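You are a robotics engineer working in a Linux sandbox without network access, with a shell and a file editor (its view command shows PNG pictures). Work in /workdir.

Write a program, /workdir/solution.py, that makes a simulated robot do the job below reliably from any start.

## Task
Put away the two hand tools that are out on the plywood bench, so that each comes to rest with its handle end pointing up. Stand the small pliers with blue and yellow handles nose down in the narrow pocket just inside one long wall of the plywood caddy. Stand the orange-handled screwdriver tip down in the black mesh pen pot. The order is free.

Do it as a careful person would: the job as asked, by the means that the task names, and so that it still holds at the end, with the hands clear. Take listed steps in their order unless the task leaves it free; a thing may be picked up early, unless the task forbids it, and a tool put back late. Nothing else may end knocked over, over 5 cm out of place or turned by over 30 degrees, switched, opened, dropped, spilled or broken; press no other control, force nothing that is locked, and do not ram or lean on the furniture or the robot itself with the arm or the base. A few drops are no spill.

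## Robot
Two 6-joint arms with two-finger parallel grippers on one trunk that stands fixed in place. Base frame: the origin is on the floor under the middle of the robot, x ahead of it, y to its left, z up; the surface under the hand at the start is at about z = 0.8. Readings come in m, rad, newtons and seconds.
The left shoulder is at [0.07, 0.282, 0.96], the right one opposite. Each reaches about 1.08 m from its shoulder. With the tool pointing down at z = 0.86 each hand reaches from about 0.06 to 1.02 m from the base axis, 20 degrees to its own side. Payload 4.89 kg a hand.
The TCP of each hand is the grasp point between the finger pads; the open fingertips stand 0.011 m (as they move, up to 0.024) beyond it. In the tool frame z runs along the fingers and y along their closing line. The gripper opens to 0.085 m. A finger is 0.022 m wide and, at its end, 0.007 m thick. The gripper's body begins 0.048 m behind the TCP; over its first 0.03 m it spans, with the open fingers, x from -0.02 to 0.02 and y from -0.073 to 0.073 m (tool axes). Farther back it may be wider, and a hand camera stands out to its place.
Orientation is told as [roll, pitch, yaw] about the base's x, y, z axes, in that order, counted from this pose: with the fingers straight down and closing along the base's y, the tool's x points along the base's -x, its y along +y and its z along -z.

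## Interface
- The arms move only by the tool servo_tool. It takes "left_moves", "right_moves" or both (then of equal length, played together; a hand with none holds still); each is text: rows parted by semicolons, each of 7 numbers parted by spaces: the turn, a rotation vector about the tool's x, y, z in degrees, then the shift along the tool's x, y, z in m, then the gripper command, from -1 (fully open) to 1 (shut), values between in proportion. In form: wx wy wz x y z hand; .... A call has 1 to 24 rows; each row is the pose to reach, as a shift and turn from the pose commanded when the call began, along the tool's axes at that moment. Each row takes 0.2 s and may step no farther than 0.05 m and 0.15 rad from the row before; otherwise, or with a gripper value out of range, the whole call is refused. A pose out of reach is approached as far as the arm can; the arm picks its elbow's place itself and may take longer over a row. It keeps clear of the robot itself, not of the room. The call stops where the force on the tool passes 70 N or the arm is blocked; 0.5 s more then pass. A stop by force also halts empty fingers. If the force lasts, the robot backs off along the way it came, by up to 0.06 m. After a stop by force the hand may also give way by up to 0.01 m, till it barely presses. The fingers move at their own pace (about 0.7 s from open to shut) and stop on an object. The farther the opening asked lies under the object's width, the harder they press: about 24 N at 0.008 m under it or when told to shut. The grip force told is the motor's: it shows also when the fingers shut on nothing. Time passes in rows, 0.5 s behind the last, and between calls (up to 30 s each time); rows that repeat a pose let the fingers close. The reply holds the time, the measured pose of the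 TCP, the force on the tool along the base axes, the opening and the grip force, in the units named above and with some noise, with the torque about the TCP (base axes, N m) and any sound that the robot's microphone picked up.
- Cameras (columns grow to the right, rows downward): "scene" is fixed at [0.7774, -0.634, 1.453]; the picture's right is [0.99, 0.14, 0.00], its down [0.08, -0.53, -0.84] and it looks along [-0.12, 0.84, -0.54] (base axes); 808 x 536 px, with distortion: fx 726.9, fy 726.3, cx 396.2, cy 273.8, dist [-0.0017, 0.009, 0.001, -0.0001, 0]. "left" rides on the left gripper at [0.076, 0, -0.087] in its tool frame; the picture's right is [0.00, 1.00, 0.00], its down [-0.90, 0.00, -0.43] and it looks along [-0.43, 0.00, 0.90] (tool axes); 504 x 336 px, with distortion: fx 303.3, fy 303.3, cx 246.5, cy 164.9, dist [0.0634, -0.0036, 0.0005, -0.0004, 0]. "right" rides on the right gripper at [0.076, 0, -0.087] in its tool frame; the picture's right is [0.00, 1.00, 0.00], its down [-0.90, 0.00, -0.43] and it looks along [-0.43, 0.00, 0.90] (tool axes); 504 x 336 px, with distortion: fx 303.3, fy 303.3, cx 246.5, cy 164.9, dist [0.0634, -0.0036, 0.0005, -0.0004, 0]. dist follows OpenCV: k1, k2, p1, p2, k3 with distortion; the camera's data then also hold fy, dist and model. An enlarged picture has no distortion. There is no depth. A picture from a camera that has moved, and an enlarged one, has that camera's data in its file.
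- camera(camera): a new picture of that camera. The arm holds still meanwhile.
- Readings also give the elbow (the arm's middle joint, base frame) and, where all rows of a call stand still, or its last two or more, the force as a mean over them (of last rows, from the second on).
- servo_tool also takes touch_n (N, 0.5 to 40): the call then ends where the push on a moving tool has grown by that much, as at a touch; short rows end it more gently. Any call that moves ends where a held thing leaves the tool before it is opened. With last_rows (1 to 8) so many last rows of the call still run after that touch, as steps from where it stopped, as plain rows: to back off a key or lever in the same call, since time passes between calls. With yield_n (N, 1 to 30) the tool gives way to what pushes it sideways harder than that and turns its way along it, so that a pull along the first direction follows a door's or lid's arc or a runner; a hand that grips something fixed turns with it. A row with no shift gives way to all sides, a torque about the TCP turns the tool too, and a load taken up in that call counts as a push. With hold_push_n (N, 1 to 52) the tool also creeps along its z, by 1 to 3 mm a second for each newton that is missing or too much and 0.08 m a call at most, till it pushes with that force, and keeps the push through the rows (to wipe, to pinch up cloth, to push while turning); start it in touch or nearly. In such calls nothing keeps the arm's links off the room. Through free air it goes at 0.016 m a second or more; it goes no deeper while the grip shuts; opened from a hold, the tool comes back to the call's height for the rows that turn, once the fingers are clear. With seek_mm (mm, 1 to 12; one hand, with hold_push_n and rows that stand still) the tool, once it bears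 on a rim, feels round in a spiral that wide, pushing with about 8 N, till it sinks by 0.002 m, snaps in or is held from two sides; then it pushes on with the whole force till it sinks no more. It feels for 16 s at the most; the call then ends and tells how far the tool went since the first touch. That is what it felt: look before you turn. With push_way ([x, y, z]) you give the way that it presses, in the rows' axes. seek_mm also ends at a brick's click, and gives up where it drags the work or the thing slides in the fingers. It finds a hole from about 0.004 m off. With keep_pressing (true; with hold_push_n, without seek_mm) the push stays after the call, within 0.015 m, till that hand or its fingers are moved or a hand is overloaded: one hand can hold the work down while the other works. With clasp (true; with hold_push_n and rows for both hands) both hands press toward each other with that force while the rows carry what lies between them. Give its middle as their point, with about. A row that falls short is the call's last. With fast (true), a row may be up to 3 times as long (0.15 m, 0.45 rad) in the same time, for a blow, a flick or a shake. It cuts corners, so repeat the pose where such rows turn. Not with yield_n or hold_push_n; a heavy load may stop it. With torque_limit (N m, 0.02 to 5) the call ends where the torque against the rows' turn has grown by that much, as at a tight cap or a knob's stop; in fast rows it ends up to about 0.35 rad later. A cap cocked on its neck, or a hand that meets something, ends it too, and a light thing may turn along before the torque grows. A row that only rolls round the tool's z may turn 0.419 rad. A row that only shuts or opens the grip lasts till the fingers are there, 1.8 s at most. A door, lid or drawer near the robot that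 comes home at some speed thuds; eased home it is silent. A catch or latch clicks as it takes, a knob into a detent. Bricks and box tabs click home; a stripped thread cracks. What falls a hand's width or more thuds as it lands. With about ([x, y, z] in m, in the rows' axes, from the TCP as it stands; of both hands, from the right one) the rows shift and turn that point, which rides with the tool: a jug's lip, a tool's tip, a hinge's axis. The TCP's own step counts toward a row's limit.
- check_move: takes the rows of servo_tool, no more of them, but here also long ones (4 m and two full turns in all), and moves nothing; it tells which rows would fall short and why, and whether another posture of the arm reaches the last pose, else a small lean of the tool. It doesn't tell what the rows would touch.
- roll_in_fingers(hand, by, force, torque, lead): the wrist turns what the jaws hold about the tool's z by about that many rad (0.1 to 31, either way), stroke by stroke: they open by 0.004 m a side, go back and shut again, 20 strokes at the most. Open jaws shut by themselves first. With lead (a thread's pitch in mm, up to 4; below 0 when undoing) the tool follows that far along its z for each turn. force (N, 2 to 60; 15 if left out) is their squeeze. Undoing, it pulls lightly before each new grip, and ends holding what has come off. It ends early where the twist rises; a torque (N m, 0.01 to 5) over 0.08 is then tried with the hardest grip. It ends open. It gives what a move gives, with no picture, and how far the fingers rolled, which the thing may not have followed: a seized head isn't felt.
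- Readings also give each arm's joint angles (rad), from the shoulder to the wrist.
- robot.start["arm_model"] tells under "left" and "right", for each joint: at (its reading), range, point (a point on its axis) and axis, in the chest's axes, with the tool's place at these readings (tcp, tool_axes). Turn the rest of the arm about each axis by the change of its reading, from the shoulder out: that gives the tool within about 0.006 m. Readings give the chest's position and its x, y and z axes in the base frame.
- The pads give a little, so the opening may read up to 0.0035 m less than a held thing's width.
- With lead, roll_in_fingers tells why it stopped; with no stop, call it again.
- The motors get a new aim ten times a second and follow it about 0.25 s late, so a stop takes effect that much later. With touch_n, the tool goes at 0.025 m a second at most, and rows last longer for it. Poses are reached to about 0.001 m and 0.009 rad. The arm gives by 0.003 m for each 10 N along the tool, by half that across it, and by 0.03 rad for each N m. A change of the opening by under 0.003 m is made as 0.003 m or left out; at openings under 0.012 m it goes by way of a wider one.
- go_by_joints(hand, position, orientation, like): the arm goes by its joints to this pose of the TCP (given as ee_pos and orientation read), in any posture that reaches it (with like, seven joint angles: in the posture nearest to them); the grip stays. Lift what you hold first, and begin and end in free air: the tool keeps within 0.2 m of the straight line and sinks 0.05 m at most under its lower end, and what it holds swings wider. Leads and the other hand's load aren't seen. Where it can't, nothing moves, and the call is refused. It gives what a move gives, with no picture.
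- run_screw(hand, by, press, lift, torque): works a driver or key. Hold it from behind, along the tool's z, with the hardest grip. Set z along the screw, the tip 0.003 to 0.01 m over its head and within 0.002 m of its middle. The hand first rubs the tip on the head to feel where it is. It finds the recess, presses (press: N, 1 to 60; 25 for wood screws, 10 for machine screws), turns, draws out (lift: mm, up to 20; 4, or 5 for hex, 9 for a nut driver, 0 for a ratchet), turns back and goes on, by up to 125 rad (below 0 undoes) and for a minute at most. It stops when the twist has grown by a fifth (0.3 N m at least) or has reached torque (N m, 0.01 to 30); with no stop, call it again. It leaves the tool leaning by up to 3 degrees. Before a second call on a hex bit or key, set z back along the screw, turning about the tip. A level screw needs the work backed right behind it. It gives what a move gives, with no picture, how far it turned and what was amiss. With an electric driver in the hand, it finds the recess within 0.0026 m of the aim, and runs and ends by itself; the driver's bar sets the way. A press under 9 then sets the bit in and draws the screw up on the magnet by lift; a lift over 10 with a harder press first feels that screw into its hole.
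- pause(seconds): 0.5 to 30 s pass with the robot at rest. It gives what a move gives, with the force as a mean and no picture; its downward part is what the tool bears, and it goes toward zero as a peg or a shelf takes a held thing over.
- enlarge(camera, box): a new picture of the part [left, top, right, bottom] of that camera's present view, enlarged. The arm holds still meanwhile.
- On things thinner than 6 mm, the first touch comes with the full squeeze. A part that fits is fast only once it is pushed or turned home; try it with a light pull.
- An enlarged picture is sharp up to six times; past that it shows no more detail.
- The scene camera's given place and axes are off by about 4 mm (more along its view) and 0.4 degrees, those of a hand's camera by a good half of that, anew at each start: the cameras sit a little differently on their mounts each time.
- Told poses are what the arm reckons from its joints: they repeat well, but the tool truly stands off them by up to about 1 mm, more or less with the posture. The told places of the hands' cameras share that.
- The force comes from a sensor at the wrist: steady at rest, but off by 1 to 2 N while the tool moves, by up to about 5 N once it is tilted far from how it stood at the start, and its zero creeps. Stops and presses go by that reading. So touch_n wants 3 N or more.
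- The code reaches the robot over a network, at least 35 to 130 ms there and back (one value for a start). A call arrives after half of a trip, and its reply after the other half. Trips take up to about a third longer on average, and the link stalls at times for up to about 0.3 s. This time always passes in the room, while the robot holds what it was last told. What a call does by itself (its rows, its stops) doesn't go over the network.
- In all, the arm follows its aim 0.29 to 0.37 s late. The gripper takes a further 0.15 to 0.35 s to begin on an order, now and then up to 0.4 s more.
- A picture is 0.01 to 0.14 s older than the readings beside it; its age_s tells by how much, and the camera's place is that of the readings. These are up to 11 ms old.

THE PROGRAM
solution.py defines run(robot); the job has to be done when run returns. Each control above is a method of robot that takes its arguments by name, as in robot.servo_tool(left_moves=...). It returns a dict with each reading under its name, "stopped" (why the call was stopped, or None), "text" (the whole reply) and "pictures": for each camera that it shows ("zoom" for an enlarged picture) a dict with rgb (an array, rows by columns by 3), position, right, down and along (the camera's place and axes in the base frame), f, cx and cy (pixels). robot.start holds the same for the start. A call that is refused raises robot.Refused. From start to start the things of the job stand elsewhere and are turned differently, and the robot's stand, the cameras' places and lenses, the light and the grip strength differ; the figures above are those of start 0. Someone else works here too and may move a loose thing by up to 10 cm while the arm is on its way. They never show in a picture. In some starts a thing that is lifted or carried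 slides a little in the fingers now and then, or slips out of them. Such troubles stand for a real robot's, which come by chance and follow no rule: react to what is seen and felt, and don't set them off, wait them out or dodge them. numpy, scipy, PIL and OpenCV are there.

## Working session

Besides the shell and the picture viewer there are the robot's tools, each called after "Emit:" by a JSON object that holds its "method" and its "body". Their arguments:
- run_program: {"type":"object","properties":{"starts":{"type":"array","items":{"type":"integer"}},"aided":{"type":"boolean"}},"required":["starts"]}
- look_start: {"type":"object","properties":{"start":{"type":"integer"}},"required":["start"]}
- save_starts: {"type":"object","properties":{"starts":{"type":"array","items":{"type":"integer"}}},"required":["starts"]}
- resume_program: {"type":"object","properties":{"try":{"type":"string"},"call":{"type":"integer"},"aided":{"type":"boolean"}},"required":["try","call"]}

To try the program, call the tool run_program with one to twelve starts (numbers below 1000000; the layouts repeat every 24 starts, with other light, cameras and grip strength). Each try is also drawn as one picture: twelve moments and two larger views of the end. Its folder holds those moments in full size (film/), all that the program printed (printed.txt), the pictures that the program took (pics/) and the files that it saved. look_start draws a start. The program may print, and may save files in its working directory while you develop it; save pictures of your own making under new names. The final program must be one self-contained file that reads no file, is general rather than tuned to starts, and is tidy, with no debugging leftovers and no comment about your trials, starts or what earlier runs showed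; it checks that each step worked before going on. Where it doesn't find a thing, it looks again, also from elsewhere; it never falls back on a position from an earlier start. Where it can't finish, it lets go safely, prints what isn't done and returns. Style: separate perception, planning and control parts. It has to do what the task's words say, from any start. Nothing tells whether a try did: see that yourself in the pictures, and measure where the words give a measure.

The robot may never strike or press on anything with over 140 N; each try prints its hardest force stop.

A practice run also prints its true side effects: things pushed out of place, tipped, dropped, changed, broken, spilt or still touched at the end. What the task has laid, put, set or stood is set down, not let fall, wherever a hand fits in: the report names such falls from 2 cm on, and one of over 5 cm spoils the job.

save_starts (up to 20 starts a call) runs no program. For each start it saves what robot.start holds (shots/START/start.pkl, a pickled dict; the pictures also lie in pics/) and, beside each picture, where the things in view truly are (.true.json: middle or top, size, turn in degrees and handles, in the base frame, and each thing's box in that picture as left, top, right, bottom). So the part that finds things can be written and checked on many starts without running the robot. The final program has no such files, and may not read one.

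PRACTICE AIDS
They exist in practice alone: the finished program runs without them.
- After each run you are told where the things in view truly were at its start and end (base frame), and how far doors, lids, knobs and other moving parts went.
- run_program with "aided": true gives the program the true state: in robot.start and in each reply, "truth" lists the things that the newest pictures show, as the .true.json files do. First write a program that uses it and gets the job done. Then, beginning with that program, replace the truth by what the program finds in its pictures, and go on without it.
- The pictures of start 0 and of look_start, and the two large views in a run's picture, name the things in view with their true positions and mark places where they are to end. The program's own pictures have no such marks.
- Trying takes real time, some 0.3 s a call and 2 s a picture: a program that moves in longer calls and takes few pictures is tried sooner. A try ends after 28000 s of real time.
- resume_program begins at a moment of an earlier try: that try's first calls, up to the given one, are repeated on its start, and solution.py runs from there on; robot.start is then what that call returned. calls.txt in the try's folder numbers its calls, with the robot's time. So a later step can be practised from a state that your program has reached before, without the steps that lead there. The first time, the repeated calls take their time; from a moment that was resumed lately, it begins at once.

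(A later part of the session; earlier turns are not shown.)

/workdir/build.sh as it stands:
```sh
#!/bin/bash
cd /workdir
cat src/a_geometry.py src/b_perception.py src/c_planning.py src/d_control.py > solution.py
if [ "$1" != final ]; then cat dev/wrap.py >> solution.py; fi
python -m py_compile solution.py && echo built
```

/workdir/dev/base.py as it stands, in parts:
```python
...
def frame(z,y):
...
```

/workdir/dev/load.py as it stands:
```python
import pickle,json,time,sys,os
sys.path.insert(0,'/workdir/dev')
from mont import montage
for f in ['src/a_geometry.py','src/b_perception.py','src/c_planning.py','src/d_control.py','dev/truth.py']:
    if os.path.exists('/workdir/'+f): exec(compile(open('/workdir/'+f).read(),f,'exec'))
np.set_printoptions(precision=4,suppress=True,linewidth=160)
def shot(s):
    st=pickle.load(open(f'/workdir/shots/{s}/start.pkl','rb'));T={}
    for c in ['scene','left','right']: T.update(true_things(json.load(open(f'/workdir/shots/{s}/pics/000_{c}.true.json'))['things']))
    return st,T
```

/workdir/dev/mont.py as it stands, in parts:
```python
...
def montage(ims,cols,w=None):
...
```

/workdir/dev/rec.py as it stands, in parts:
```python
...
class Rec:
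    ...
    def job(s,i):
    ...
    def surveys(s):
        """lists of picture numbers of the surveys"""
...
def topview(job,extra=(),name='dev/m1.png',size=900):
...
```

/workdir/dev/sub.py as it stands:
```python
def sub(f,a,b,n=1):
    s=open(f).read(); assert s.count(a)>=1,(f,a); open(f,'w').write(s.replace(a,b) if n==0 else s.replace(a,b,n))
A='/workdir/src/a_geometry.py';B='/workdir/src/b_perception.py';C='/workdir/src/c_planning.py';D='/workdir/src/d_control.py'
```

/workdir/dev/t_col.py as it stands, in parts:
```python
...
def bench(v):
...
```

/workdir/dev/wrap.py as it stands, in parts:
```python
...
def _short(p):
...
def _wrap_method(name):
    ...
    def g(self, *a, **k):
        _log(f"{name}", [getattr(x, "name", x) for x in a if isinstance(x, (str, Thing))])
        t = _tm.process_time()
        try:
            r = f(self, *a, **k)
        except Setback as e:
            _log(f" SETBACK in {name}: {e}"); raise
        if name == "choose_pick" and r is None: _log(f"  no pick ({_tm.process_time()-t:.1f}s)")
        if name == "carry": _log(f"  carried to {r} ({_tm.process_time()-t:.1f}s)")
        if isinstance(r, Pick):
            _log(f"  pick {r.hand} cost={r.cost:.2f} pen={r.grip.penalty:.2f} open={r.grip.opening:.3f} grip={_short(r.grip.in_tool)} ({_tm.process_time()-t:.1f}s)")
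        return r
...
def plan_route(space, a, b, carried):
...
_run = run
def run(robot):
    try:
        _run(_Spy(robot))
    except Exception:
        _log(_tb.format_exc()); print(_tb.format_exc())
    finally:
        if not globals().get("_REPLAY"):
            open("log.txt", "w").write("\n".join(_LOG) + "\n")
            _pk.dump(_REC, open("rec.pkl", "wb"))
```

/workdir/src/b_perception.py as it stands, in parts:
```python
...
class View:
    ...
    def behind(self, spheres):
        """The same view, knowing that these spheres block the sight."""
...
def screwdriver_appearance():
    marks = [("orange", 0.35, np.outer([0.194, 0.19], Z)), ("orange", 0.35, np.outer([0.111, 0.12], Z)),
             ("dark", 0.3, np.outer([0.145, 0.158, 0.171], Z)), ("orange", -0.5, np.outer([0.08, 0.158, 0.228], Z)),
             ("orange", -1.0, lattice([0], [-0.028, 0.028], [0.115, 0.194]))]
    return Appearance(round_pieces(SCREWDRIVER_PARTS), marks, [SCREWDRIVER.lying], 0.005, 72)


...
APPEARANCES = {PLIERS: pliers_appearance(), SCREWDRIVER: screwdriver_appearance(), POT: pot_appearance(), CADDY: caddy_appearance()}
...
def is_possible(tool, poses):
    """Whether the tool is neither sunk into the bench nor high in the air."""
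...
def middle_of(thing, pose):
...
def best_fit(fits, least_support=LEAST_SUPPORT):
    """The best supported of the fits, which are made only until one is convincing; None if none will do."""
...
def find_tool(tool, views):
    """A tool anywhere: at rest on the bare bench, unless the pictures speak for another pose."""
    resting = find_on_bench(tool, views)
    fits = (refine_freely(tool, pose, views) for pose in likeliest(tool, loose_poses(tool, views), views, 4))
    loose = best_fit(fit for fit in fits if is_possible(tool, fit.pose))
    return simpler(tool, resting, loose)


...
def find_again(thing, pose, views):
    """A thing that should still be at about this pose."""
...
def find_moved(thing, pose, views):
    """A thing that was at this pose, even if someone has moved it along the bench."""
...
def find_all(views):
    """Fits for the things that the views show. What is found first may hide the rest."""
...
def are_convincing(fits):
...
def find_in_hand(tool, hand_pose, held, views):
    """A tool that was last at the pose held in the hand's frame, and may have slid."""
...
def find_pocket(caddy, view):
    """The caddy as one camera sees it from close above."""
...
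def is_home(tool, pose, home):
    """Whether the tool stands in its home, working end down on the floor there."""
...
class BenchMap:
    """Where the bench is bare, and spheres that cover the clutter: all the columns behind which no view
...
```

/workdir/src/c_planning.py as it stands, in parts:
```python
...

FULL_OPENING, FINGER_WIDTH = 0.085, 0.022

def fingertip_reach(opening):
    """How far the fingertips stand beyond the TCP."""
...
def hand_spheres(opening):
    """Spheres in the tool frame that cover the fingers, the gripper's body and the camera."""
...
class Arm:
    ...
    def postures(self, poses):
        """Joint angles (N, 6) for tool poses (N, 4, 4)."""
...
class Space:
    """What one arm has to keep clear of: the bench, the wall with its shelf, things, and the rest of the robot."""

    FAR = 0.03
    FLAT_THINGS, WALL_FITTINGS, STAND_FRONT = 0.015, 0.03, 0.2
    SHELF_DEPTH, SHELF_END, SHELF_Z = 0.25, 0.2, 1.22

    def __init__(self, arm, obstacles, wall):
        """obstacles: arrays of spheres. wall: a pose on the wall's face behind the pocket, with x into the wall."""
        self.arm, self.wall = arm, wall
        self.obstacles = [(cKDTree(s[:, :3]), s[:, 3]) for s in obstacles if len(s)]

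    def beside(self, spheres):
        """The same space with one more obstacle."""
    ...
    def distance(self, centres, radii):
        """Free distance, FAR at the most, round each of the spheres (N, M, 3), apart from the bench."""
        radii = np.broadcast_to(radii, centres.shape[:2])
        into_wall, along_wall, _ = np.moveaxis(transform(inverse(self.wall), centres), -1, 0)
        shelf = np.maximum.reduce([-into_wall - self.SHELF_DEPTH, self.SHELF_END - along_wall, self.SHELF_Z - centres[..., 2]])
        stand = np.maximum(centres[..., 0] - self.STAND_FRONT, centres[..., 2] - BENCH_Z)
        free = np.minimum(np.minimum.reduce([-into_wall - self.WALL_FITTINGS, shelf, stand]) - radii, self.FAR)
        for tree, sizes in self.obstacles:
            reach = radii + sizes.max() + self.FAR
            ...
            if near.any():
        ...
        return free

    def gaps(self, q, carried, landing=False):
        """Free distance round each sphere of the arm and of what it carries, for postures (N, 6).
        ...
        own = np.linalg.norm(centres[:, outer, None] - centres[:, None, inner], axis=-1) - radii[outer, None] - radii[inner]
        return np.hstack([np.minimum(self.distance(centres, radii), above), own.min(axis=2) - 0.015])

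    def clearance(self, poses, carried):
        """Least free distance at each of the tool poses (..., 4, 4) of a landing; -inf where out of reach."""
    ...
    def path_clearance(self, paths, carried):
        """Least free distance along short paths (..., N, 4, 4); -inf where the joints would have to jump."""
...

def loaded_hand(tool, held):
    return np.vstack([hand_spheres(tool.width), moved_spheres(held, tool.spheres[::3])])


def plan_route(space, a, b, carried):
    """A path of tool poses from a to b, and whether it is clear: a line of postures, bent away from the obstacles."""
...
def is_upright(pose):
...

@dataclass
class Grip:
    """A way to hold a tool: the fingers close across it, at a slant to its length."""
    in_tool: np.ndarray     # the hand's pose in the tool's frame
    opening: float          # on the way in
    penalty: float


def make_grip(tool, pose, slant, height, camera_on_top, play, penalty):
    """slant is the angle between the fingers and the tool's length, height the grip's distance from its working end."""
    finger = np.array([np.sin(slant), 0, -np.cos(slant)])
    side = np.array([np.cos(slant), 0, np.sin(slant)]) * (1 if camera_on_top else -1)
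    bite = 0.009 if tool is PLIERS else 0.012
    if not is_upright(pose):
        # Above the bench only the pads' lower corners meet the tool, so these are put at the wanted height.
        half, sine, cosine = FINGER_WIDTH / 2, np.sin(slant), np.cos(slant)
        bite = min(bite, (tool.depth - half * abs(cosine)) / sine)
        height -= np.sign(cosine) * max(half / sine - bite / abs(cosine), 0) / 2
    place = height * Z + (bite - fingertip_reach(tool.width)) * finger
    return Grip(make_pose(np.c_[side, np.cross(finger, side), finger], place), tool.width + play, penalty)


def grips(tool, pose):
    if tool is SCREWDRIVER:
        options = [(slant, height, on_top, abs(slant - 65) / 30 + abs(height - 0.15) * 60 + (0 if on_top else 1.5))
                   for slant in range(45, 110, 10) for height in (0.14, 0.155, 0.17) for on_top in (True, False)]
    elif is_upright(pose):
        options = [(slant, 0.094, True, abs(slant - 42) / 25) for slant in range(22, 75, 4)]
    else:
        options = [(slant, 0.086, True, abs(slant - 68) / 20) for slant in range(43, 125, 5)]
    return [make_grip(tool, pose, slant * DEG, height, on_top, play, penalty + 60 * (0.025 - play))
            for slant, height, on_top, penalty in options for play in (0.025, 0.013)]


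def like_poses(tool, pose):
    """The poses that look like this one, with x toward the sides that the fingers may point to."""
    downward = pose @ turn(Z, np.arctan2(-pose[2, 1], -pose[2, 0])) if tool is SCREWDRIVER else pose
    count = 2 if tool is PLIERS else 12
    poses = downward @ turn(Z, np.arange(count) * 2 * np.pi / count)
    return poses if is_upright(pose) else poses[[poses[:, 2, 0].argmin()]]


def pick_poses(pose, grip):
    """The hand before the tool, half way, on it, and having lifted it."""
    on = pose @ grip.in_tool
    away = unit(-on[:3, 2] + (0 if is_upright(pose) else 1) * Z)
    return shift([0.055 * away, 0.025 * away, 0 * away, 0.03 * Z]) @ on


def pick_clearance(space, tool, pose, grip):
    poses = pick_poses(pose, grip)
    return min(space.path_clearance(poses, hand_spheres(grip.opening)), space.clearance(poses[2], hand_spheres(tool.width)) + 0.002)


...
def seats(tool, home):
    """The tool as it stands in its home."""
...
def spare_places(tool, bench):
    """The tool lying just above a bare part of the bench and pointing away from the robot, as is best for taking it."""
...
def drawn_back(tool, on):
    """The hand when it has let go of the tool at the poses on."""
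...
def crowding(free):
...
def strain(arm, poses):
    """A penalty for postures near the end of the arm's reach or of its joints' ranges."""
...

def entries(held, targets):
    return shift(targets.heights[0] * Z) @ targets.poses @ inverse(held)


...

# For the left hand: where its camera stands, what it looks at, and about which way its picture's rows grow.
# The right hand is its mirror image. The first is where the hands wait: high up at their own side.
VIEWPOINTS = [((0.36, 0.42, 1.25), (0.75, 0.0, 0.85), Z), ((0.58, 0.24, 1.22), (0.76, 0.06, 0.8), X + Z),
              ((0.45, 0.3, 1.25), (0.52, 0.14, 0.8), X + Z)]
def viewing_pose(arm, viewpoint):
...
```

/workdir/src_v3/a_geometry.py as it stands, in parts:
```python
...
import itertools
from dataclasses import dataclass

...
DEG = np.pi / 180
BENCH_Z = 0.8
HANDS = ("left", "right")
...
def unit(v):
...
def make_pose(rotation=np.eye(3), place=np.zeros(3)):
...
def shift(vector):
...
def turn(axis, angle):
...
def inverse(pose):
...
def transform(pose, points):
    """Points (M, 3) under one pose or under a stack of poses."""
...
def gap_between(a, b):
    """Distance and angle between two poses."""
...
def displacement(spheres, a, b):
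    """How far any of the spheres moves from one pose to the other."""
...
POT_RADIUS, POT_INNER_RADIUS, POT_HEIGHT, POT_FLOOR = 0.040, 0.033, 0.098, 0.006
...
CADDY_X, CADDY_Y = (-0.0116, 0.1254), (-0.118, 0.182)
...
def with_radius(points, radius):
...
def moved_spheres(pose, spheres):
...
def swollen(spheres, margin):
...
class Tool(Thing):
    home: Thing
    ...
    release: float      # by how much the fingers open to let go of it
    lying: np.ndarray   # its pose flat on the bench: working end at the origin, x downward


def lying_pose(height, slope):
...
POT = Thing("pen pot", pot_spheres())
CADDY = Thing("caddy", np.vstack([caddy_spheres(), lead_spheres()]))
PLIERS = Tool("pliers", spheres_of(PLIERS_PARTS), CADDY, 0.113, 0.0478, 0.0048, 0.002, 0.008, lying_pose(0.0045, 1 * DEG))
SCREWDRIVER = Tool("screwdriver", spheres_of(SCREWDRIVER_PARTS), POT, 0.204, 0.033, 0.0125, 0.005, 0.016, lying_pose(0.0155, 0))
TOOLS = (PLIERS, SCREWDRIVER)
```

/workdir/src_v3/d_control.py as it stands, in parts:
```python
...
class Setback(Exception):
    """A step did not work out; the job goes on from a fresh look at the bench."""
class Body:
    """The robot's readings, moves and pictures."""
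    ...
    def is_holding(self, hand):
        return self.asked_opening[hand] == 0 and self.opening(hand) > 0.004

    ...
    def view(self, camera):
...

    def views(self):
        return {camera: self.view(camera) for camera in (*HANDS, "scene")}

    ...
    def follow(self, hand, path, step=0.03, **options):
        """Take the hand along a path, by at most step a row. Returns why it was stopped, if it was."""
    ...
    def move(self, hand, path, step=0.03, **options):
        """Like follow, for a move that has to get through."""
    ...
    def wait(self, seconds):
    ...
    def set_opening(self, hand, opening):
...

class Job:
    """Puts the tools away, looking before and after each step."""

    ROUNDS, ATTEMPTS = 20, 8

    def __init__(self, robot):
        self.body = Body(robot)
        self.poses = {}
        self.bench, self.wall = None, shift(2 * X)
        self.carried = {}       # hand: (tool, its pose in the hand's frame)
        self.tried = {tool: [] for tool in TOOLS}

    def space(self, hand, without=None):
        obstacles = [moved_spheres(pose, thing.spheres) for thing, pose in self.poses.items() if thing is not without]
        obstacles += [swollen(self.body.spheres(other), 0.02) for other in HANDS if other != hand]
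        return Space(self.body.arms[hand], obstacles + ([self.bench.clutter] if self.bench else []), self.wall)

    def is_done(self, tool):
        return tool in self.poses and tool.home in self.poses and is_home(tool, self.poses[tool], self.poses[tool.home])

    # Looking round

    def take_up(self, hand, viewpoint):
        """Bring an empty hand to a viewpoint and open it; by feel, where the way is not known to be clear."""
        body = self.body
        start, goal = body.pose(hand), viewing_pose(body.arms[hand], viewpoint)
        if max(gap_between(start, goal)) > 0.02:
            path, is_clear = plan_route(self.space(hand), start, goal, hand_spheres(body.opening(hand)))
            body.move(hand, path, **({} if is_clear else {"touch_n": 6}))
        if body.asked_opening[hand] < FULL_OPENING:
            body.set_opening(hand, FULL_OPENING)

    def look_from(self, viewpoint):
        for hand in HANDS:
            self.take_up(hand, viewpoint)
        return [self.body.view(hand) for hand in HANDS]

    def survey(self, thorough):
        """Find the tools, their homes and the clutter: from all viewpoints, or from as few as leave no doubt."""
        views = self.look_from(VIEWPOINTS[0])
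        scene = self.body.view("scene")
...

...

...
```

```bash
cd /workdir && cat > dev/tmp.py <<'E'
exec(open('/workdir/dev/sub.py').read())
sub(A,'from dataclasses import dataclass','from dataclasses import dataclass, replace')
sub(B,'[SCREWDRIVER.lying], 0.005, 72)','[SCREWDRIVER.lying], 0.005, 72, 0.36)')
sub(B,'loose = best_fit(fit for fit in fits if is_possible(tool, fit.pose))','loose = best_fit((fit for fit in fits if is_possible(tool, fit.pose)), APPEARANCES[tool].least_support)')
# planning
sub(C,'FLAT_THINGS, WALL_FITTINGS, STAND_FRONT = 0.015, 0.03, 0.2','FLAT_THINGS, WALL_FITTINGS, STAND_FRONT, BENCH_END, LINK_MARGIN = 0.015, 0.03, 0.2, -0.82, 0.015')
sub(C,'np.minimum.reduce([-into_wall - self.WALL_FITTINGS, shelf, stand])','np.minimum.reduce([-into_wall - self.WALL_FITTINGS, along_wall - self.BENCH_END, shelf, stand])')
sub(C,'return np.hstack([np.minimum(self.distance(centres, radii), above), own.min(axis=2) - 0.015])',
 '''around = self.distance(centres, radii + self.LINK_MARGIN * (joint < 5))
        return np.hstack([np.minimum(around, above), own.min(axis=2) - self.LINK_MARGIN])''')
sub(C,'''def loaded_hand(tool, held):
    return np.vstack([hand_spheres(tool.width), moved_spheres(held, tool.spheres[::3])])


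''','')
s=open(C).read()
a=s.index('@dataclass\nclass Grip');b=s.index('def like_poses')
s=s[:a]+'''@dataclass
class Grip:
    """A way to hold a tool: the fingers close across it, at a slant to its length."""
    tool: Tool
    held: np.ndarray    # the tool's pose in the hand's frame
    width: float        # between the closed fingers
    opening: float      # on the way in
    penalty: float

    def hand_at(self, tool_poses):
        return tool_poses @ inverse(self.held)

    def spheres(self):
        """Those of the hand and of the tool in it."""
        return np.vstack([hand_spheres(self.width), moved_spheres(self.held, self.tool.spheres[::3])])


def slanted(slant, camera_side):
    """The hand's attitude in the tool's frame. slant is the angle between the fingers and the tool's length;
    the camera is toward the handle end (1) or toward the working end (-1)."""
    finger = np.array([np.sin(slant), 0, -np.cos(slant)])
    side = camera_side * np.array([np.cos(slant), 0, np.sin(slant)])
    return make_pose(np.c_[side, np.cross(finger, side), finger])


def held_at(point, attitude, bite, width):
    """The tool's pose in a hand whose fingertips reach by bite beyond a point of the tool."""
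    return inverse(shift(point) @ attitude @ shift((bite - fingertip_reach(width)) * Z))


def handle_grip(tool, pose, slant, height, camera_side, play, penalty):
    bite = 0.009 if tool is PLIERS else 0.012
    if not is_upright(pose):
        # Above the bench only the pads' lower corners meet the tool, so these are put at the wanted height.
        half, sine, cosine = FINGER_WIDTH / 2, np.sin(slant), np.cos(slant)
        bite = min(bite, (tool.depth - half * abs(cosine)) / sine)
        height -= np.sign(cosine) * max(half / sine - bite / abs(cosine), 0) / 2
    return Grip(tool, held_at(height * Z, slanted(slant, camera_side), bite, tool.width), tool.width, tool.width + play, penalty)


def handle_grips(tool, pose):
    """The grips that are firm enough to put the tool away with."""
    if tool is SCREWDRIVER:
        options = [(slant, height, side, abs(slant - 65) / 30 + abs(height - 0.15) * 60 + 1.5 * (side < 0))
                   for slant in range(45, 110, 10) for height in (0.14, 0.155, 0.17) for side in (1, -1)]
    elif is_upright(pose):
        options = [(slant, 0.094, 1, abs(slant - 42) / 25) for slant in range(22, 75, 4)]
    else:
        options = [(slant, 0.086, 1, abs(slant - 68) / 20) for slant in range(43, 125, 5)]
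    return [handle_grip(tool, pose, slant * DEG, height, side, play, penalty + 60 * (0.025 - play))
            for slant, height, side, penalty in options for play in (0.025, 0.013)]


def narrow_grips(tool, pose):
    """Grips on the thin parts of a lying tool. They need less room, and serve to get it out of a corner."""
    if is_upright(pose):
        return
    pose, own = like_poses(tool, pose)[0], cKDTree(tool.spheres[:, :3])
    for (*point, width), slant, roll, side in itertools.product(tool.thin_parts, range(50, 131, 20), range(-30, 31, 15), (1, -1)):
        attitude, opening = turn(Z, roll * DEG) @ slanted(slant * DEG, side), width + 0.012
        across, apart, down = (pose @ attitude)[2, :3] * [FINGER_WIDTH / 2, opening / 2 + FINGER_THICKNESS, -1]
        room = transform(pose, np.array([point]))[0, 2] - BENCH_Z - abs(across) - abs(apart) - 0.001
        bite = min(0.008, room / max(down, 0.1))
        overlap = bite * np.sin(slant * DEG) + FINGER_WIDTH / 2 * abs(np.cos(slant * DEG))
        held, hand = held_at(point, attitude, bite, width), hand_spheres(opening)
        distance, nearest = own.query(transform(inverse(held), hand[:, :3]))
        if overlap > 0.001 and np.min(distance - tool.spheres[nearest, 3] - hand[:, 3]) > 0:
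            penalty = 3 + abs(slant - 90) / 40 + abs(roll) / 30 + 300 * max(0.005 - overlap, 0) + 10 * (tool.length - point[2])
            yield Grip(tool, held, width, opening, penalty)


'''+s[b:]
open(C,'w').write(s)
sub(C,'FULL_OPENING, FINGER_WIDTH = 0.085, 0.022','FULL_OPENING, FINGER_WIDTH, FINGER_THICKNESS = 0.085, 0.022, 0.007')
sub(C,'    on = pose @ grip.in_tool\n','    on = grip.hand_at(pose)\n')
sub(C,'def pick_clearance(space, tool, pose, grip):','def pick_clearance(space, pose, grip):')
sub(C,'space.clearance(poses[2], hand_spheres(tool.width)) + 0.002)','space.clearance(poses[2], hand_spheres(grip.width)) + 0.002)')
s=open(C).read()
a=s.index('def entries(');b=s.index('# For the left hand')
s=s[:a]+'''def entries(grip, targets):
    return grip.hand_at(shift(targets.heights[0] * Z) @ targets.poses)


def place_costs(space, grip, targets):
    """For each target, the cost of lowering the tool to it and of letting go."""
    above, on = entries(grip, targets), grip.hand_at(targets.poses)
    paths = np.stack([above, (above + on) / 2, on, drawn_back(grip.tool, on)], axis=1)
    free = np.minimum(space.path_clearance(paths, hand_spheres(grip.width + grip.tool.release)) + 0.002,
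                      space.clearance(above, grip.spheres()))
    return crowding(free) + strain(space.arm, above) + targets.penalties


def travel_costs(arm, start, goals):
    return 0.4 * np.abs(arm.postures(goals) - arm.postures(start[None])).max(axis=1)


def plan_carry(space, start, grip, targets):
    """The number of the best target for a held tool and the path to above it, or (None, None)."""
    above = entries(grip, targets)
    costs = place_costs(space, grip, targets) + travel_costs(space.arm, start, above)
    for number in np.argsort(costs)[:min(4, np.isfinite(costs).sum())]:
        path, is_clear = plan_route(space, start, above[number], grip.spheres())
        if is_clear:
            return number, path
    return None, None


@dataclass
class Pick:
    hand: str
    pose: np.ndarray    # of the tool, in the one of its like-looking poses that the grip refers to
    grip: Grip
    cost: float
    route: np.ndarray = None

    def is_like(self, other):
        distance, angle = gap_between(self.grip.hand_at(self.pose), other.grip.hand_at(other.pose))
        return self.hand == other.hand and distance < 0.012 and angle < 8 * DEG


def plan_pick(spaces, starts, pose, grips, targets, tried):
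    """The best hand and grip to take a tool with and bring it to one of the targets, or None.
    Picks like those already tried come last."""
    picks = []
    for (hand, space), grip in itertools.product(spaces.items(), grips):
        onward = None
        for variant in like_poses(grip.tool, pose):
            free, poses = pick_clearance(space, variant, grip), pick_poses(variant, grip)
            if free > 0.001:
                onward = place_costs(space, grip, targets) if onward is None else onward
                going = np.min(onward + travel_costs(space.arm, poses[-1], entries(grip, targets)))
                pick = Pick(hand, variant, grip, going + grip.penalty + crowding(free) + strain(space.arm, poses).max())
                pick.cost += 3 * sum(map(pick.is_like, tried))
                picks += [pick] if np.isfinite(pick.cost) else []
    for pick in sorted(picks, key=lambda pick: pick.cost)[:6]:
        space = spaces[pick.hand].beside(moved_spheres(pose, pick.grip.tool.spheres))
        pick.route, is_clear = plan_route(space, starts[pick.hand], pick_poses(pick.pose, pick.grip)[0], hand_spheres(pick.grip.opening))
        if is_clear:
            return pick
    return None


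'''+s[b:]
open(C,'w').write(s)
sub(A,'''    lying: np.ndarray   # its pose flat on the bench: working end at the origin, x downward
''','''    lying: np.ndarray   # its pose flat on the bench: working end at the origin, x downward
    thin_parts: list    # rows of x, y, z, width
''')
sub(A,'''0.002, 0.008, lying_pose(0.0045, 1 * DEG))''','''0.002, 0.008, lying_pose(0.0045, 1 * DEG),
              [(0, 0, 0.026, 0.01), (0, -0.018, 0.086, 0.012), (0, 0.018, 0.086, 0.012)])''')
sub(A,'''0.005, 0.016, lying_pose(0.0155, 0))''','''0.005, 0.016, lying_pose(0.0155, 0),
                   [(0, 0, z, 0.006) for z in (0.03, 0.055, 0.08)])''')

# control
sub(D,'self.opening(hand) > 0.004','self.opening(hand) > 0.0015')
s=open(D).read()
a=s.index('class Job:');b=s.index('def run(robot)')
s=s[:a]+'''class Job:
    """Puts the tools away, looking before and after each step."""

    ROUNDS, ATTEMPTS = 30, 12

    def __init__(self, robot):
        self.body = Body(robot)
        self.poses = {}         # where each thing was last known to be
        self.seen = set()       # the things that the last survey showed
        self.grips = {}         # of the hands that hold a tool
        self.bench, self.wall = None, shift(2 * X)
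        self.tried = {tool: [] for tool in TOOLS}

    def space(self, hand, without=None):
        obstacles = [moved_spheres(pose, thing.spheres) for thing, pose in self.poses.items() if thing is not without]
        obstacles += [swollen(self.body.spheres(other), 0.02) for other in HANDS if other != hand]
        return Space(self.body.arms[hand], obstacles + ([self.bench.clutter] if self.bench else []), self.wall)

    def is_done(self, tool):
        return {tool, tool.home} <= self.seen and is_home(tool, self.poses[tool], self.poses[tool.home])

    # Looking round

    def take_up(self, hand, viewpoint):
        """Bring an empty hand to a viewpoint and open it; by feel, where the way is not known to be clear."""
        body = self.body
        start, goal = body.pose(hand), viewing_pose(body.arms[hand], viewpoint)
        if max(gap_between(start, goal)) > 0.02:
            path, is_clear = plan_route(self.space(hand), start, goal, hand_spheres(body.opening(hand)))
            body.move(hand, path, **({} if is_clear else {"touch_n": 6}))
        if body.asked_opening[hand] < FULL_OPENING:
            body.set_opening(hand, FULL_OPENING)

    def look_from(self, viewpoint):
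        for hand in HANDS:
            self.take_up(hand, viewpoint)
        return [self.body.view(hand) for hand in HANDS]

    def survey(self, thorough):
        """Find the tools, their homes and the clutter: from all viewpoints, or from as few as leave no doubt."""
        views = self.look_from(VIEWPOINTS[0])
        scene = self.body.view("scene")
        for viewpoint in VIEWPOINTS[1:]:
            views += self.look_from(viewpoint)
            fits = find_all(views + [scene])
            found = {thing: fit.pose for thing, fit in fits.items()}
            self.poses.update(found)
            if are_convincing(fits) and not thorough:
                break
        self.seen, self.bench = set(found), BenchMap(views, found)
        if CADDY in found:
            self.wall = found[CADDY] @ shift(CADDY_X[1] * X)
        for hand in HANDS:
            self.take_up(hand, VIEWPOINTS[0])

    # Taking a tool

    def choose_pick(self, tool, grips, targets):
        spaces, starts = {hand: self.space(hand, tool) for hand in HANDS}, {hand: self.body.pose(hand) for hand in HANDS}
        return plan_pick(spaces, starts, self.poses[tool], grips, targets, self.tried[tool])

    def look_before_gripping(self, hand, tool, tolerance):
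        """Update where the tool and the things round it are. Returns the tool's pose, by this hand's camera if it can."""
        own, *others = self.body.views(first=hand)
        for thing, pose in self.poses.items():
            if thing is not tool and (fit := find_moved(thing, pose, [own, *others])):
                self.poses[thing] = fit.pose
        fit = find_again(tool, self.poses[tool], [own]) or find_again(tool, self.poses[tool], [own, *others])
        if fit is None or displacement(tool.spheres, self.poses[tool], fit.pose) > tolerance:
            raise Setback(f"the {tool.name} is not where it was seen before")
        self.poses[tool] = fit.pose
        return fit.pose

    def take(self, pick):
        """Go before the tool, put the fingers round it, grip it and lift it."""
        hand, grip, tool, body = pick.hand, pick.grip, pick.grip.tool, self.body
        self.poses[tool] = pick.pose
        self.tried[tool].append(pick)
        body.set_opening(hand, grip.opening)
        body.move(hand, pick.route)
        pose = self.look_before_gripping(hand, tool, 0.025)
        if pick_clearance(self.space(hand, tool), pose, grip) < -0.004:
            raise Setback(f"too little room round the {tool.name}")
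        before, _, on, _ = pick_poses(pose, grip)
        body.move(hand, [before], 0.01)
        stopped = body.follow(hand, [on], 0.004, touch_n=5)
        if gap_between(body.pose(hand), on)[0] > (0.006 if is_upright(pose) else tool.depth):
            raise Setback(f"the hand did not get to the {tool.name}: {stopped}")
        self.grips[hand] = replace(grip, held=inverse(body.pose(hand)) @ self.look_before_gripping(hand, tool, 0.015))
        body.set_opening(hand, 0)
        if not body.is_holding(hand) or abs(body.opening(hand) - grip.width) > 0.005:
            body.set_opening(hand, grip.opening)
            raise Setback(f"the fingers did not close on the {tool.name} as planned")
        del self.poses[tool]
        self.lift(hand)

    def lift(self, hand):
        """Upward, and along the load if it stands, until it hangs free."""
        grip = self.grips[hand]
        pose = self.body.pose(hand) @ grip.held
        poses = shift(np.arange(0.03, 0.16, 0.01)[:, None] * unit(Z + is_upright(pose) * pose[:3, 2])) @ self.body.pose(hand)
        free = self.space(hand).clearance(poses, grip.spheres())
        in_pot = POT in self.poses and np.linalg.norm(pose[:2, 3] - self.poses[POT][:2, 3]) < POT_RADIUS
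        is_out = (poses @ grip.held)[:, 2, 3] > BENCH_Z + in_pot * (POT_HEIGHT + 0.01)
        self.body.move(hand, poses[[np.argmax((free > 0.001) & is_out)]], 0.01)

    # Putting it in

    def look_at_load(self, hand, views):
        """Update how the load sits in the fingers. Returns its pose."""
        grip, hand_pose = self.grips[hand], self.body.pose(hand)
        fit = find_in_hand(grip.tool, hand_pose, grip.held, views) if self.body.is_holding(hand) else None
        if fit is None:
            raise Setback(f"the {grip.tool.name} is no longer held as it was gripped")
        grip.held = inverse(hand_pose) @ fit.pose
        return fit.pose

    def look_before_lowering(self, hand):
        """Update where the load and its home are. Returns the load's pose.

        The pocket leaves the pliers only 2 mm a side, so one camera measures both and its own error cancels.
        """
        tool = self.grips[hand].tool
        views = [self.body.view(hand)] if tool is PLIERS else self.body.views(first=hand)
        pose = self.look_at_load(hand, views)
        views = [view.behind(moved_spheres(pose, tool.spheres)) for view in views]
        fit = find_pocket(self.poses[CADDY], views[0]) if tool is PLIERS else find_moved(POT, self.poses[POT], views)
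        if fit is None:
            raise Setback(f"the {tool.home.name} is not in sight")
        self.poses[tool.home] = fit.pose
        return pose

    def carry(self, hand, targets):
        """Bring the load above the best of the targets. Returns that one's number."""
        number, path = plan_carry(self.space(hand), self.body.pose(hand), self.grips[hand], targets)
        if path is None:
            raise Setback(f"no clear way to carry the {self.grips[hand].tool.name}")
        self.body.move(hand, path)
        return number

    def insert(self, hand):
        """Line the load up above its home and lower it in stages until it stands on the floor there."""
        body, grip, tool = self.body, self.grips[hand], self.grips[hand].tool
        self.look_at_load(hand, [body.view(hand)])
        stage, number = 0, self.carry(hand, seats(tool, self.poses[tool.home]))
        for _ in range(14):
            pose = self.look_before_lowering(hand)
            targets = seats(tool, self.poses[tool.home])
            seat, heights = targets.poses[number], targets.heights
            goal, height = grip.hand_at(seat), pose[2, 3] - seat[2, 3]
            error = displacement(tool.spheres, pose, shift(height * Z) @ seat)
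            if error > 0.03 or self.space(hand).path_clearance(np.array([body.pose(hand), goal]), hand_spheres(grip.width)) < -0.002:
                if stage:
                    self.lift(hand)
                stage, number = 0, self.carry(hand, targets)
                continue
            stage += error < tool.play * (2 - stage)
            touched = body.follow(hand, shift(np.outer([height, heights[stage]], Z)) @ goal, 0.0015 if stage == 2 else 0.005, touch_n=3.5)
            if not body.is_holding(hand):
                raise Setback(f"the {tool.name} left the fingers")
            left_to_go = body.pose(hand)[2, 3] - goal[2, 3]
            if left_to_go < -heights[2]:
                return
            if touched:
                stage = int(left_to_go < heights[1])
                body.move(hand, [shift(0.008 * Z) @ body.pose(hand)], 0.005)
        raise Setback(f"the {tool.name} would not go into the {tool.home.name}")

    def release(self, hand):
        """Let the load settle, open a little and draw back."""
        self.body.wait(1.0)
        grip = self.grips.pop(hand)
        self.poses[grip.tool] = self.body.pose(hand) @ grip.held
        self.body.set_opening(hand, max(self.body.opening(hand), grip.width) + grip.tool.release)
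        self.body.move(hand, [drawn_back(grip.tool, self.body.pose(hand))], 0.01)

    def lay_down(self, hand):
        """Lower the load onto a bare part of the bench, or else where it is, and let go."""
        try:
            self.carry(hand, spare_places(self.grips[hand].tool, self.bench))
        except Setback as setback:
            print(setback)
        if self.body.is_holding(hand):
            pose = self.body.pose(hand)
            self.body.follow(hand, [shift((BENCH_Z - pose[2, 3]) * Z) @ pose], 0.003, touch_n=3.5)
            self.release(hand)

    # The whole job

    def advance(self, tools):
        """Put away the first tool that can be taken, or lay it down where it is easier to take if no grip
        serves for that. Returns whether one could be taken."""
        for tool in tools:
            if not {tool, tool.home} <= self.seen:
                continue
            grips = handle_grips(tool, self.poses[tool])
            if pick := self.choose_pick(tool, grips, seats(tool, self.poses[tool.home])):
                self.take(pick)
                self.insert(pick.hand)
                self.release(pick.hand)
                return True
            if pick := self.choose_pick(tool, [*grips, *narrow_grips(tool, self.poses[tool])], spare_places(tool, self.bench)):
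                self.take(pick)
                self.lay_down(pick.hand)
                return True
        return False

    def recover(self):
        """Leave both hands empty and out from among the things."""
        self.body.wait(1.0)
        for hand in HANDS:
            if self.body.is_holding(hand):
                with contextlib.suppress(Setback):
                    self.lift(hand)
                self.lay_down(hand)
            self.grips.pop(hand, None)
            pose = self.body.pose(hand)
            if pose[2, 3] < BENCH_Z + 0.13:
                self.body.follow(hand, [shift(0.05 * unit(Z - pose[:3, 2])) @ pose], 0.01)

    def do(self):
        """Work until both tools are seen in their homes or nothing more can be done. Returns the tools seen there."""
        done, idle_rounds = [], 0
        for rounds_left in reversed(range(self.ROUNDS)):
            try:
                self.survey(thorough=idle_rounds > 0)
                done = [tool for tool in TOOLS if self.is_done(tool)]
                tools = [tool for tool in TOOLS if tool not in done and len(self.tried[tool]) < self.ATTEMPTS]
                if not tools or not rounds_left or idle_rounds == 2:
                    break
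                idle_rounds += not self.advance(tools)
            except Setback as setback:
                print(setback)
                with contextlib.suppress(Setback):
                    self.recover()
        return done


'''+s[b:]
open(D,'w').write(s)
sub(D,'''    def views(self):
        return {camera: self.view(camera) for camera in (*HANDS, "scene")}''','''    def views(self, first):
        """Those of all cameras, beginning with that of one hand."""
        return [self.view(camera) for camera in (first, *(hand for hand in HANDS if hand != first), "scene")]''')
sub('/workdir/dev/wrap.py','grip={_short(r.grip.in_tool)}','w={r.grip.width:.3f} grip={_short(inverse(r.grip.held))}')
sub('/workdir/dev/wrap.py','''if isinstance(x, (str, Thing))])''','''if isinstance(x, (str, Thing))], *[x.grip.tool.name for x in a if isinstance(x, Pick)])''')
E
python dev/tmp.py && ./build.sh && cat dev/t5.py dev/t6.py dev/t7.py; ls dev/states | head -50
```

```text
built
exec(open('/workdir/dev/rec.py').read())
ims=[]
for d in sys.argv[1:]:
    name,k=d.split(':');r=Rec(name);S=r.surveys();L=S[int(k)][:5];V=[r.view(i) for i in L]
    j=r.job(L[-1]);j.poses=find_all(V);t=time.time();b=BenchMap([v for v in V if v.cam!='scene'],j.poses);j.bench=b;print(time.time()-t)
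    pickle.dump(({t.name:p for t,p in j.poses.items()},b.__dict__,L[-1]),open(f'/workdir/dev/states/{name}_{k}.pkl','wb'))
    im=topview(j,name=None,size=450)
    k_=450/1.1;yy,xx=np.mgrid[:450,:450];P=np.dstack([1.25-yy/k_,0.55-xx/k_]);room=b.room(P)
    im=np.where((im==255).all(-1,keepdims=True),np.uint8(np.where(room<0,150,200+np.clip(room/0.12,0,1)*55))[...,None],im).copy()
    cv2.putText(im,d,(4,14),0,0.45,(0,0,255),1);ims.append(im)
cv2.imwrite('/workdir/dev/m1.png',montage(ims,3))
exec(open('/workdir/dev/rec.py').read())
TH={t.name:t for t in APPEARANCES}
def getjob(key):
    name=key.rsplit('_',1)[0];r=Rec(name);P,b,i=pickle.load(open(f'/workdir/dev/states/{key}.pkl','rb'))
    j=r.job(r.surveys()[0][0]);j.poses={TH[n]:p for n,p in P.items()};j.bench=BenchMap.__new__(BenchMap);j.bench.__dict__=b
    j.wall=j.poses[CADDY]@shift(CADDY_X[1]*X);return j
def describe(j,tool,ims=None):
    t=time.time();tg=seats(tool,j.poses[tool.home]);kind='direct';p=j.choose_pick(tool,tg)
    if p is None: tg=spare_places(tool,j.bench);kind='spare ';p=j.choose_pick(tool,tg)
    if p is None: print('  ',tool.name,'NONE');return None
    t1=time.time()-t;G=p.grip.in_tool;held=inverse(G);sp=j.space(p.hand,tool);lifted=pick_poses(p.pose,p.grip)[-1]
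    t=time.time();n,path=plan_carry(sp,lifted,tool,held,tg);t2=time.time()-t
    o=f"   {tool.name[:6]} {kind} {p.hand:5s} slant {np.arccos(-G[2,2])/DEG:3.0f} top {int(G[2,0]>0)} z {G[2,3]:.3f} op {p.grip.opening:.3f} cost {p.cost:.1f} free {pick_clearance(sp,tool,p.pose,p.grip)*1000:.0f} ({t1:.1f}s)"
    if path is None: print(o,'NO CARRY');return False
    q=sp.arm.postures(path);m=transform(path,middle_of(tool,held)[None])[:,0]
    t=time.time();on=tg.poses[n]@G;back,ok=plan_route(sp.beside(moved_spheres(tg.poses[n],tool.spheres)),drawn_back(tool,on),viewing_pose(sp.arm,VIEWPOINTS[0]),hand_spheres(tool.width+tool.release))
    print(o,f"carry n={n} gap {sp.gaps(q,loaded_hand(tool,held)).min()*1000:.0f} q6 {q[0,5]:.2f}->{q[-1,5]:.2f} q3 {q[-1,2]:.2f} zmax {m[:,2].max():.2f} len {np.linalg.norm(np.diff(m,axis=0),axis=1).sum():.2f}/{np.linalg.norm(m[0]-m[-1]):.2f} ({t2:.1f}s) back {ok} ({time.time()-t:.1f}s)",flush=True)
    if ims is not None: ims.append(topview(j,[with_radius(m[::3],0.002)]+[moved_spheres(P@held,tool.spheres[::3]) for P in path[::28]],None,400))
    return True
if __name__=='__main__':
    ims=[]
    for key in sys.argv[1:]:
        j=getjob(key);print(key)
        for tool in TOOLS: describe(j,tool,ims)
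    cv2.imwrite('/workdir/dev/m1.png',montage(ims,4))
src=open('/workdir/dev/t6.py').read();exec(src[:src.index("if __name__")])
rng=np.random.default_rng(int(sys.argv[1]));keys=sorted(k[:-4] for k in os.listdir('/workdir/dev/states'))
for n in range(int(sys.argv[2])):
    key=keys[rng.integers(len(keys))];j=getjob(key);tool=TOOLS[rng.integers(2)]
    if tool is SCREWDRIVER: j.poses[PLIERS]=seats(PLIERS,j.poses[CADDY]).poses[0]
    up=tool is PLIERS and rng.random()<0.3
    while True:
        P=shift([rng.uniform(0.35,1.0),rng.uniform(-0.3,0.35),0.8])@turn(Z,rng.uniform(0,7))@(np.eye(4) if up else tool.lying)
        S=moved_spheres(P,tool.spheres)
        if j.bench.room(S[:,:3]).min()>0.0 and j.space('left',tool).distance(S[None,:,:3],S[:,3]).min()>0.003: break
    j.poses[tool]=P;print(key[4:],'up' if up else 'ly',P[:2,3].round(2),round(np.degrees(np.arctan2(P[1,2],P[0,2]))),end='');describe(j,tool)
009_start24_0.pkl
009_start25_-1.pkl
009_start29_-1.pkl
009_start39_-1.pkl
009_start43_0.pkl
009_start45_-1.pkl
```

```bash
cd /workdir && cat > dev/t5.py <<'E'
exec(open('/workdir/dev/rec.py').read())
ims=[]
for d in sys.argv[1:]:
    name,k=d.split(':');r=Rec(name);S=r.surveys();L=S[int(k)][:5];V=[r.view(i) for i in L]
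    j=r.job(L[-1]);j.poses={t:f.pose for t,f in find_all(V).items()};b=BenchMap([v for v in V if v.cam!='scene'],j.poses);j.bench=b
    pickle.dump(({t.name:p for t,p in j.poses.items()},b.__dict__,L[-1]),open(f'/workdir/dev/states/{name}_{k}.pkl','wb'))
    print(d,len(j.poses),flush=True)
    im=topview(j,name=None,size=450)
    k_=450/1.1;yy,xx=np.mgrid[:450,:450];P=np.dstack([1.25-yy/k_,0.55-xx/k_]);room=b.room(P)
    im=np.where((im==255).all(-1,keepdims=True),np.uint8(np.where(room<0,150,200+np.clip(room/0.12,0,1)*55))[...,None],im).copy()
    cv2.putText(im,d,(4,14),0,0.45,(0,0,255),1);ims.append(im)
cv2.imwrite('/workdir/dev/m1.png',montage(ims,3))
E
cat > dev/t6.py <<'E'
exec(open('/workdir/dev/rec.py').read())
TH={t.name:t for t in APPEARANCES}
def getjob(key):
    name=key.rsplit('_',1)[0];r=Rec(name);P,b,i=pickle.load(open(f'/workdir/dev/states/{key}.pkl','rb'))
    j=r.job(r.surveys()[0][0]);j.poses={TH[n]:p for n,p in P.items()};j.bench=BenchMap.__new__(BenchMap);j.bench.__dict__=b
    j.wall=j.poses[CADDY]@shift(CADDY_X[1]*X);return j
def describe(j,tool,ims=None):
    t=time.time();tg=seats(tool,j.poses[tool.home]);kind='direct';gr=handle_grips(tool,j.poses[tool]);p=j.choose_pick(tool,gr,tg)
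    if p is None: tg=spare_places(tool,j.bench);kind='spare ';p=j.choose_pick(tool,[*gr,*narrow_grips(tool,j.poses[tool])],tg)
    if p is None: print('  ',tool.name,'NONE',flush=True);return None
    t1=time.time()-t;held=p.grip.held;G=inverse(held);sp=j.space(p.hand,tool);lifted=pick_poses(p.pose,p.grip)[-1]
    t=time.time();n,path=plan_carry(sp,lifted,p.grip,tg);t2=time.time()-t
    o=f"   {tool.name[:6]} {kind} {p.hand:5s} sl {np.arccos(-G[2,2])/DEG:3.0f} roll {np.degrees(np.arctan2(G[1,2],G[0,2])):.0f} top {int(G[2,0]>0)} z {G[2,3]:.3f} op {p.grip.opening:.3f} c {p.cost:.1f} free {pick_clearance(sp,p.pose,p.grip)*1000:.0f} ({t1:.0f}s)"
    if path is None: print(o,'NO CARRY',flush=True);return False
    q=sp.arm.postures(path);m=transform(path,middle_of(tool,held)[None])[:,0]
    t=time.time();on=tg.poses[n]@G;back,ok=plan_route(sp.beside(moved_spheres(tg.poses[n],tool.spheres)),drawn_back(tool,on),viewing_pose(sp.arm,VIEWPOINTS[0]),hand_spheres(p.grip.width+tool.release))
    print(o,f"gap {sp.gaps(q,p.grip.spheres()).min()*1000:.0f} zmax {m[:,2].max():.2f} back {ok}",flush=True)
    if ims is not None: ims.append(topview(j,[with_radius(m[::3],0.002)]+[moved_spheres(P@held,tool.spheres[::3]) for P in path[::28]],None,400))
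    return True
if __name__=='__main__':
    ims=[]
    for key in sys.argv[1:]:
        j=getjob(key);print(key)
        for tool in TOOLS:
            if tool in j.poses and not is_home(tool,j.poses[tool],j.poses[tool.home]): describe(j,tool,ims)
    cv2.imwrite('/workdir/dev/m1.png',montage(ims,4))
E
python dev/t5.py 015_start52:-1 015_start57:-1 015_start51:0 && python dev/t6.py 015_start52_-1 015_start57_-1 015_start51_0
```

```text
015_start52:-1 4
015_start57:-1 4
015_start51:0 4
015_start52_-1
   screwd spare  left  sl  90 roll 15 top 0 z 0.055 op 0.018 c 5.4 free 21 (3s) gap -1 zmax 0.86 back True
015_start57_-1
   screwd spare  right sl  90 roll 0 top 0 z 0.030 op 0.018 c 4.9 free 16 (4s) gap -2 zmax 0.86 back True
015_start51_0
   pliers direct right sl  42 roll -0 top 1 z 0.103 op 0.073 c 2.7 free 30 (1s) gap 13 zmax 0.99 back True
   screwd direct right sl  65 roll -0 top 1 z 0.161 op 0.058 c 1.3 free 15 (2s) gap 27 zmax 1.03 back True
```

```bash
cd /workdir && python - <<'E'
exec(open('/workdir/dev/rec.py').read())
for n in ('015_start52','015_start57'):
    r=Rec(n);print(n,[s[0] for s in r.surveys()],len(r.R))
E
tail -3 runs/015_start52/calls.txt | cut -c1-150; tail -2 runs/015_start57/calls.txt | cut -c1-150
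```

```text
015_start52 [5, 40, 67, 76, 89] 100
015_start57 [5, 41, 67, 76, 89] 100
97 189.6 s camera
98 198.9 s servo_tool
99 201.6 s servo_tool
98 195.6 s servo_tool
99 198.3 s servo_tool
```

Emit:
{"method": "resume_program", "body": {"try": "015_start52", "call": 99, "aided": true}}

```text
start 52: the program ran to its end; ended at 767 s after 275 calls; force stops 0; side effects: none; picture: runs/016_start52/film.png
truly, at the start (base frame, m): small pliers middle [0.457, 0.075, 0.856], turned 153.0 degrees; front pocket of the caddy top [0.917, 0.018, 0.804], turned -90.0 degrees; cross screwdriver middle [0.823, 0.035, 0.815], turned 81.0 degrees; pen pot middle [0.728, -0.112, 0.849], turned 100.0 degrees; sponge middle [0.66, 0.28, 0.816]; pliers handle middle [0.477, 0.065, 0.872], turned to 0.0 degrees (shut 0.0, open 28.0); full white filament spool middle [0.92, 0.37, 1.273], turned -90.0 degrees; laptop lid middle [0.554, -0.336, 0.813], turned to -0.0 degrees (shut 0.0, open 125.0); laptop middle [0.554, -0.336, 0.805], turned -90.0 degrees; glue stick middle [0.86, 0.3, 0.848], turned -90.0 degrees; used print sheet middle [0.718, 0.475, 0.801], turned -90.0 degrees
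truly, at the end (base frame, m): small pliers middle [0.918, 0.012, 0.861], turned -91.0 degrees; cross screwdriver middle [0.774, -0.105, 0.904], turned -157.0 degrees; pen pot middle [0.737, -0.109, 0.849], turned 103.0 degrees; laptop lid middle [0.554, -0.337, 0.813], turned to -0.0 degrees (shut 0.0, open 125.0); laptop middle [0.554, -0.337, 0.805], turned -90.0 degrees
truly, parts that move: pliers handle turns from 0 (shut) to 28 (open) degrees: 0 at the start, 0 to 0 on the way, 0 at the end; laptop lid turns from 0 (shut) to 125 (open) degrees: -0 at the start, -0 to -0 on the way, -0 at the end
the right hand's move ended early: it fell short of its goal
the right hand's move ended early: it fell short of its goal
the right hand's move ended early: it fell short of its goal
the right hand's move ended early: stopped in row 17 (right hand): the held thing left the tool; the commanded pose is now the measured one
the left hand's move ended early: stopped in row 5 (left hand): the held thing left the tool; the commanded pose is now the measured one
the left hand's move ended early: stopped in row 18 (left hand): the held thing left the tool; the commanded pose is now the measured one
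the screwdriver would not go into the pen pot
no clear way to carry the screwdriver
Done: the pliers in the caddy.
Done: the screwdriver in the pen pot.
```

Emit:
{"method": "resume_program", "body": {"try": "015_start57", "call": 99, "aided": true}}

```text
start 57: the program ran to its end; ended at 416 s after 107 calls; force stops 0; side effects: none; picture: runs/017_start57/film.png
truly, at the start (base frame, m): small pliers middle [0.561, 0.011, 0.856], turned -100.0 degrees; front pocket of the caddy top [0.917, 0.018, 0.804], turned -90.0 degrees; cross screwdriver middle [0.782, 0.087, 0.815], turned -78.0 degrees; pen pot middle [0.528, -0.072, 0.849], turned -169.0 degrees; pliers handle middle [0.565, 0.033, 0.872], turned to 0.0 degrees (shut 0.0, open 28.0); laptop lid middle [0.554, -0.337, 0.813], turned to -0.0 degrees (shut 0.0, open 125.0); laptop middle [0.554, -0.337, 0.805], turned -90.0 degrees; sponge middle [0.66, 0.28, 0.816]; full white filament spool middle [0.92, 0.37, 1.273], turned -90.0 degrees
truly, at the end (base frame, m): small pliers middle [0.918, 0.029, 0.859], turned 90.0 degrees; front pocket of the caddy top [0.917, 0.018, 0.804], turned -90.0 degrees; cross screwdriver middle [0.5, -0.096, 0.904], turned 34.0 degrees; pen pot middle [0.524, -0.075, 0.849], turned -170.0 degrees; laptop lid middle [0.554, -0.337, 0.813], turned to -0.0 degrees (shut 0.0, open 125.0); laptop middle [0.554, -0.337, 0.805], turned -90.0 degrees
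truly, parts that move: pliers handle turns from 0 (shut) to 28 (open) degrees: 0 at the start, 0 to 0 on the way, 0 at the end; laptop lid turns from 0 (shut) to 125 (open) degrees: -0 at the start, -0 to -0 on the way, -0 at the end
the left hand's move ended early: stopped in row 7 (left hand): the held thing left the tool; the commanded pose is now the measured one
the screwdriver is not where it was seen before
Done: the pliers in the caddy.
Done: the screwdriver in the pen pot.
```

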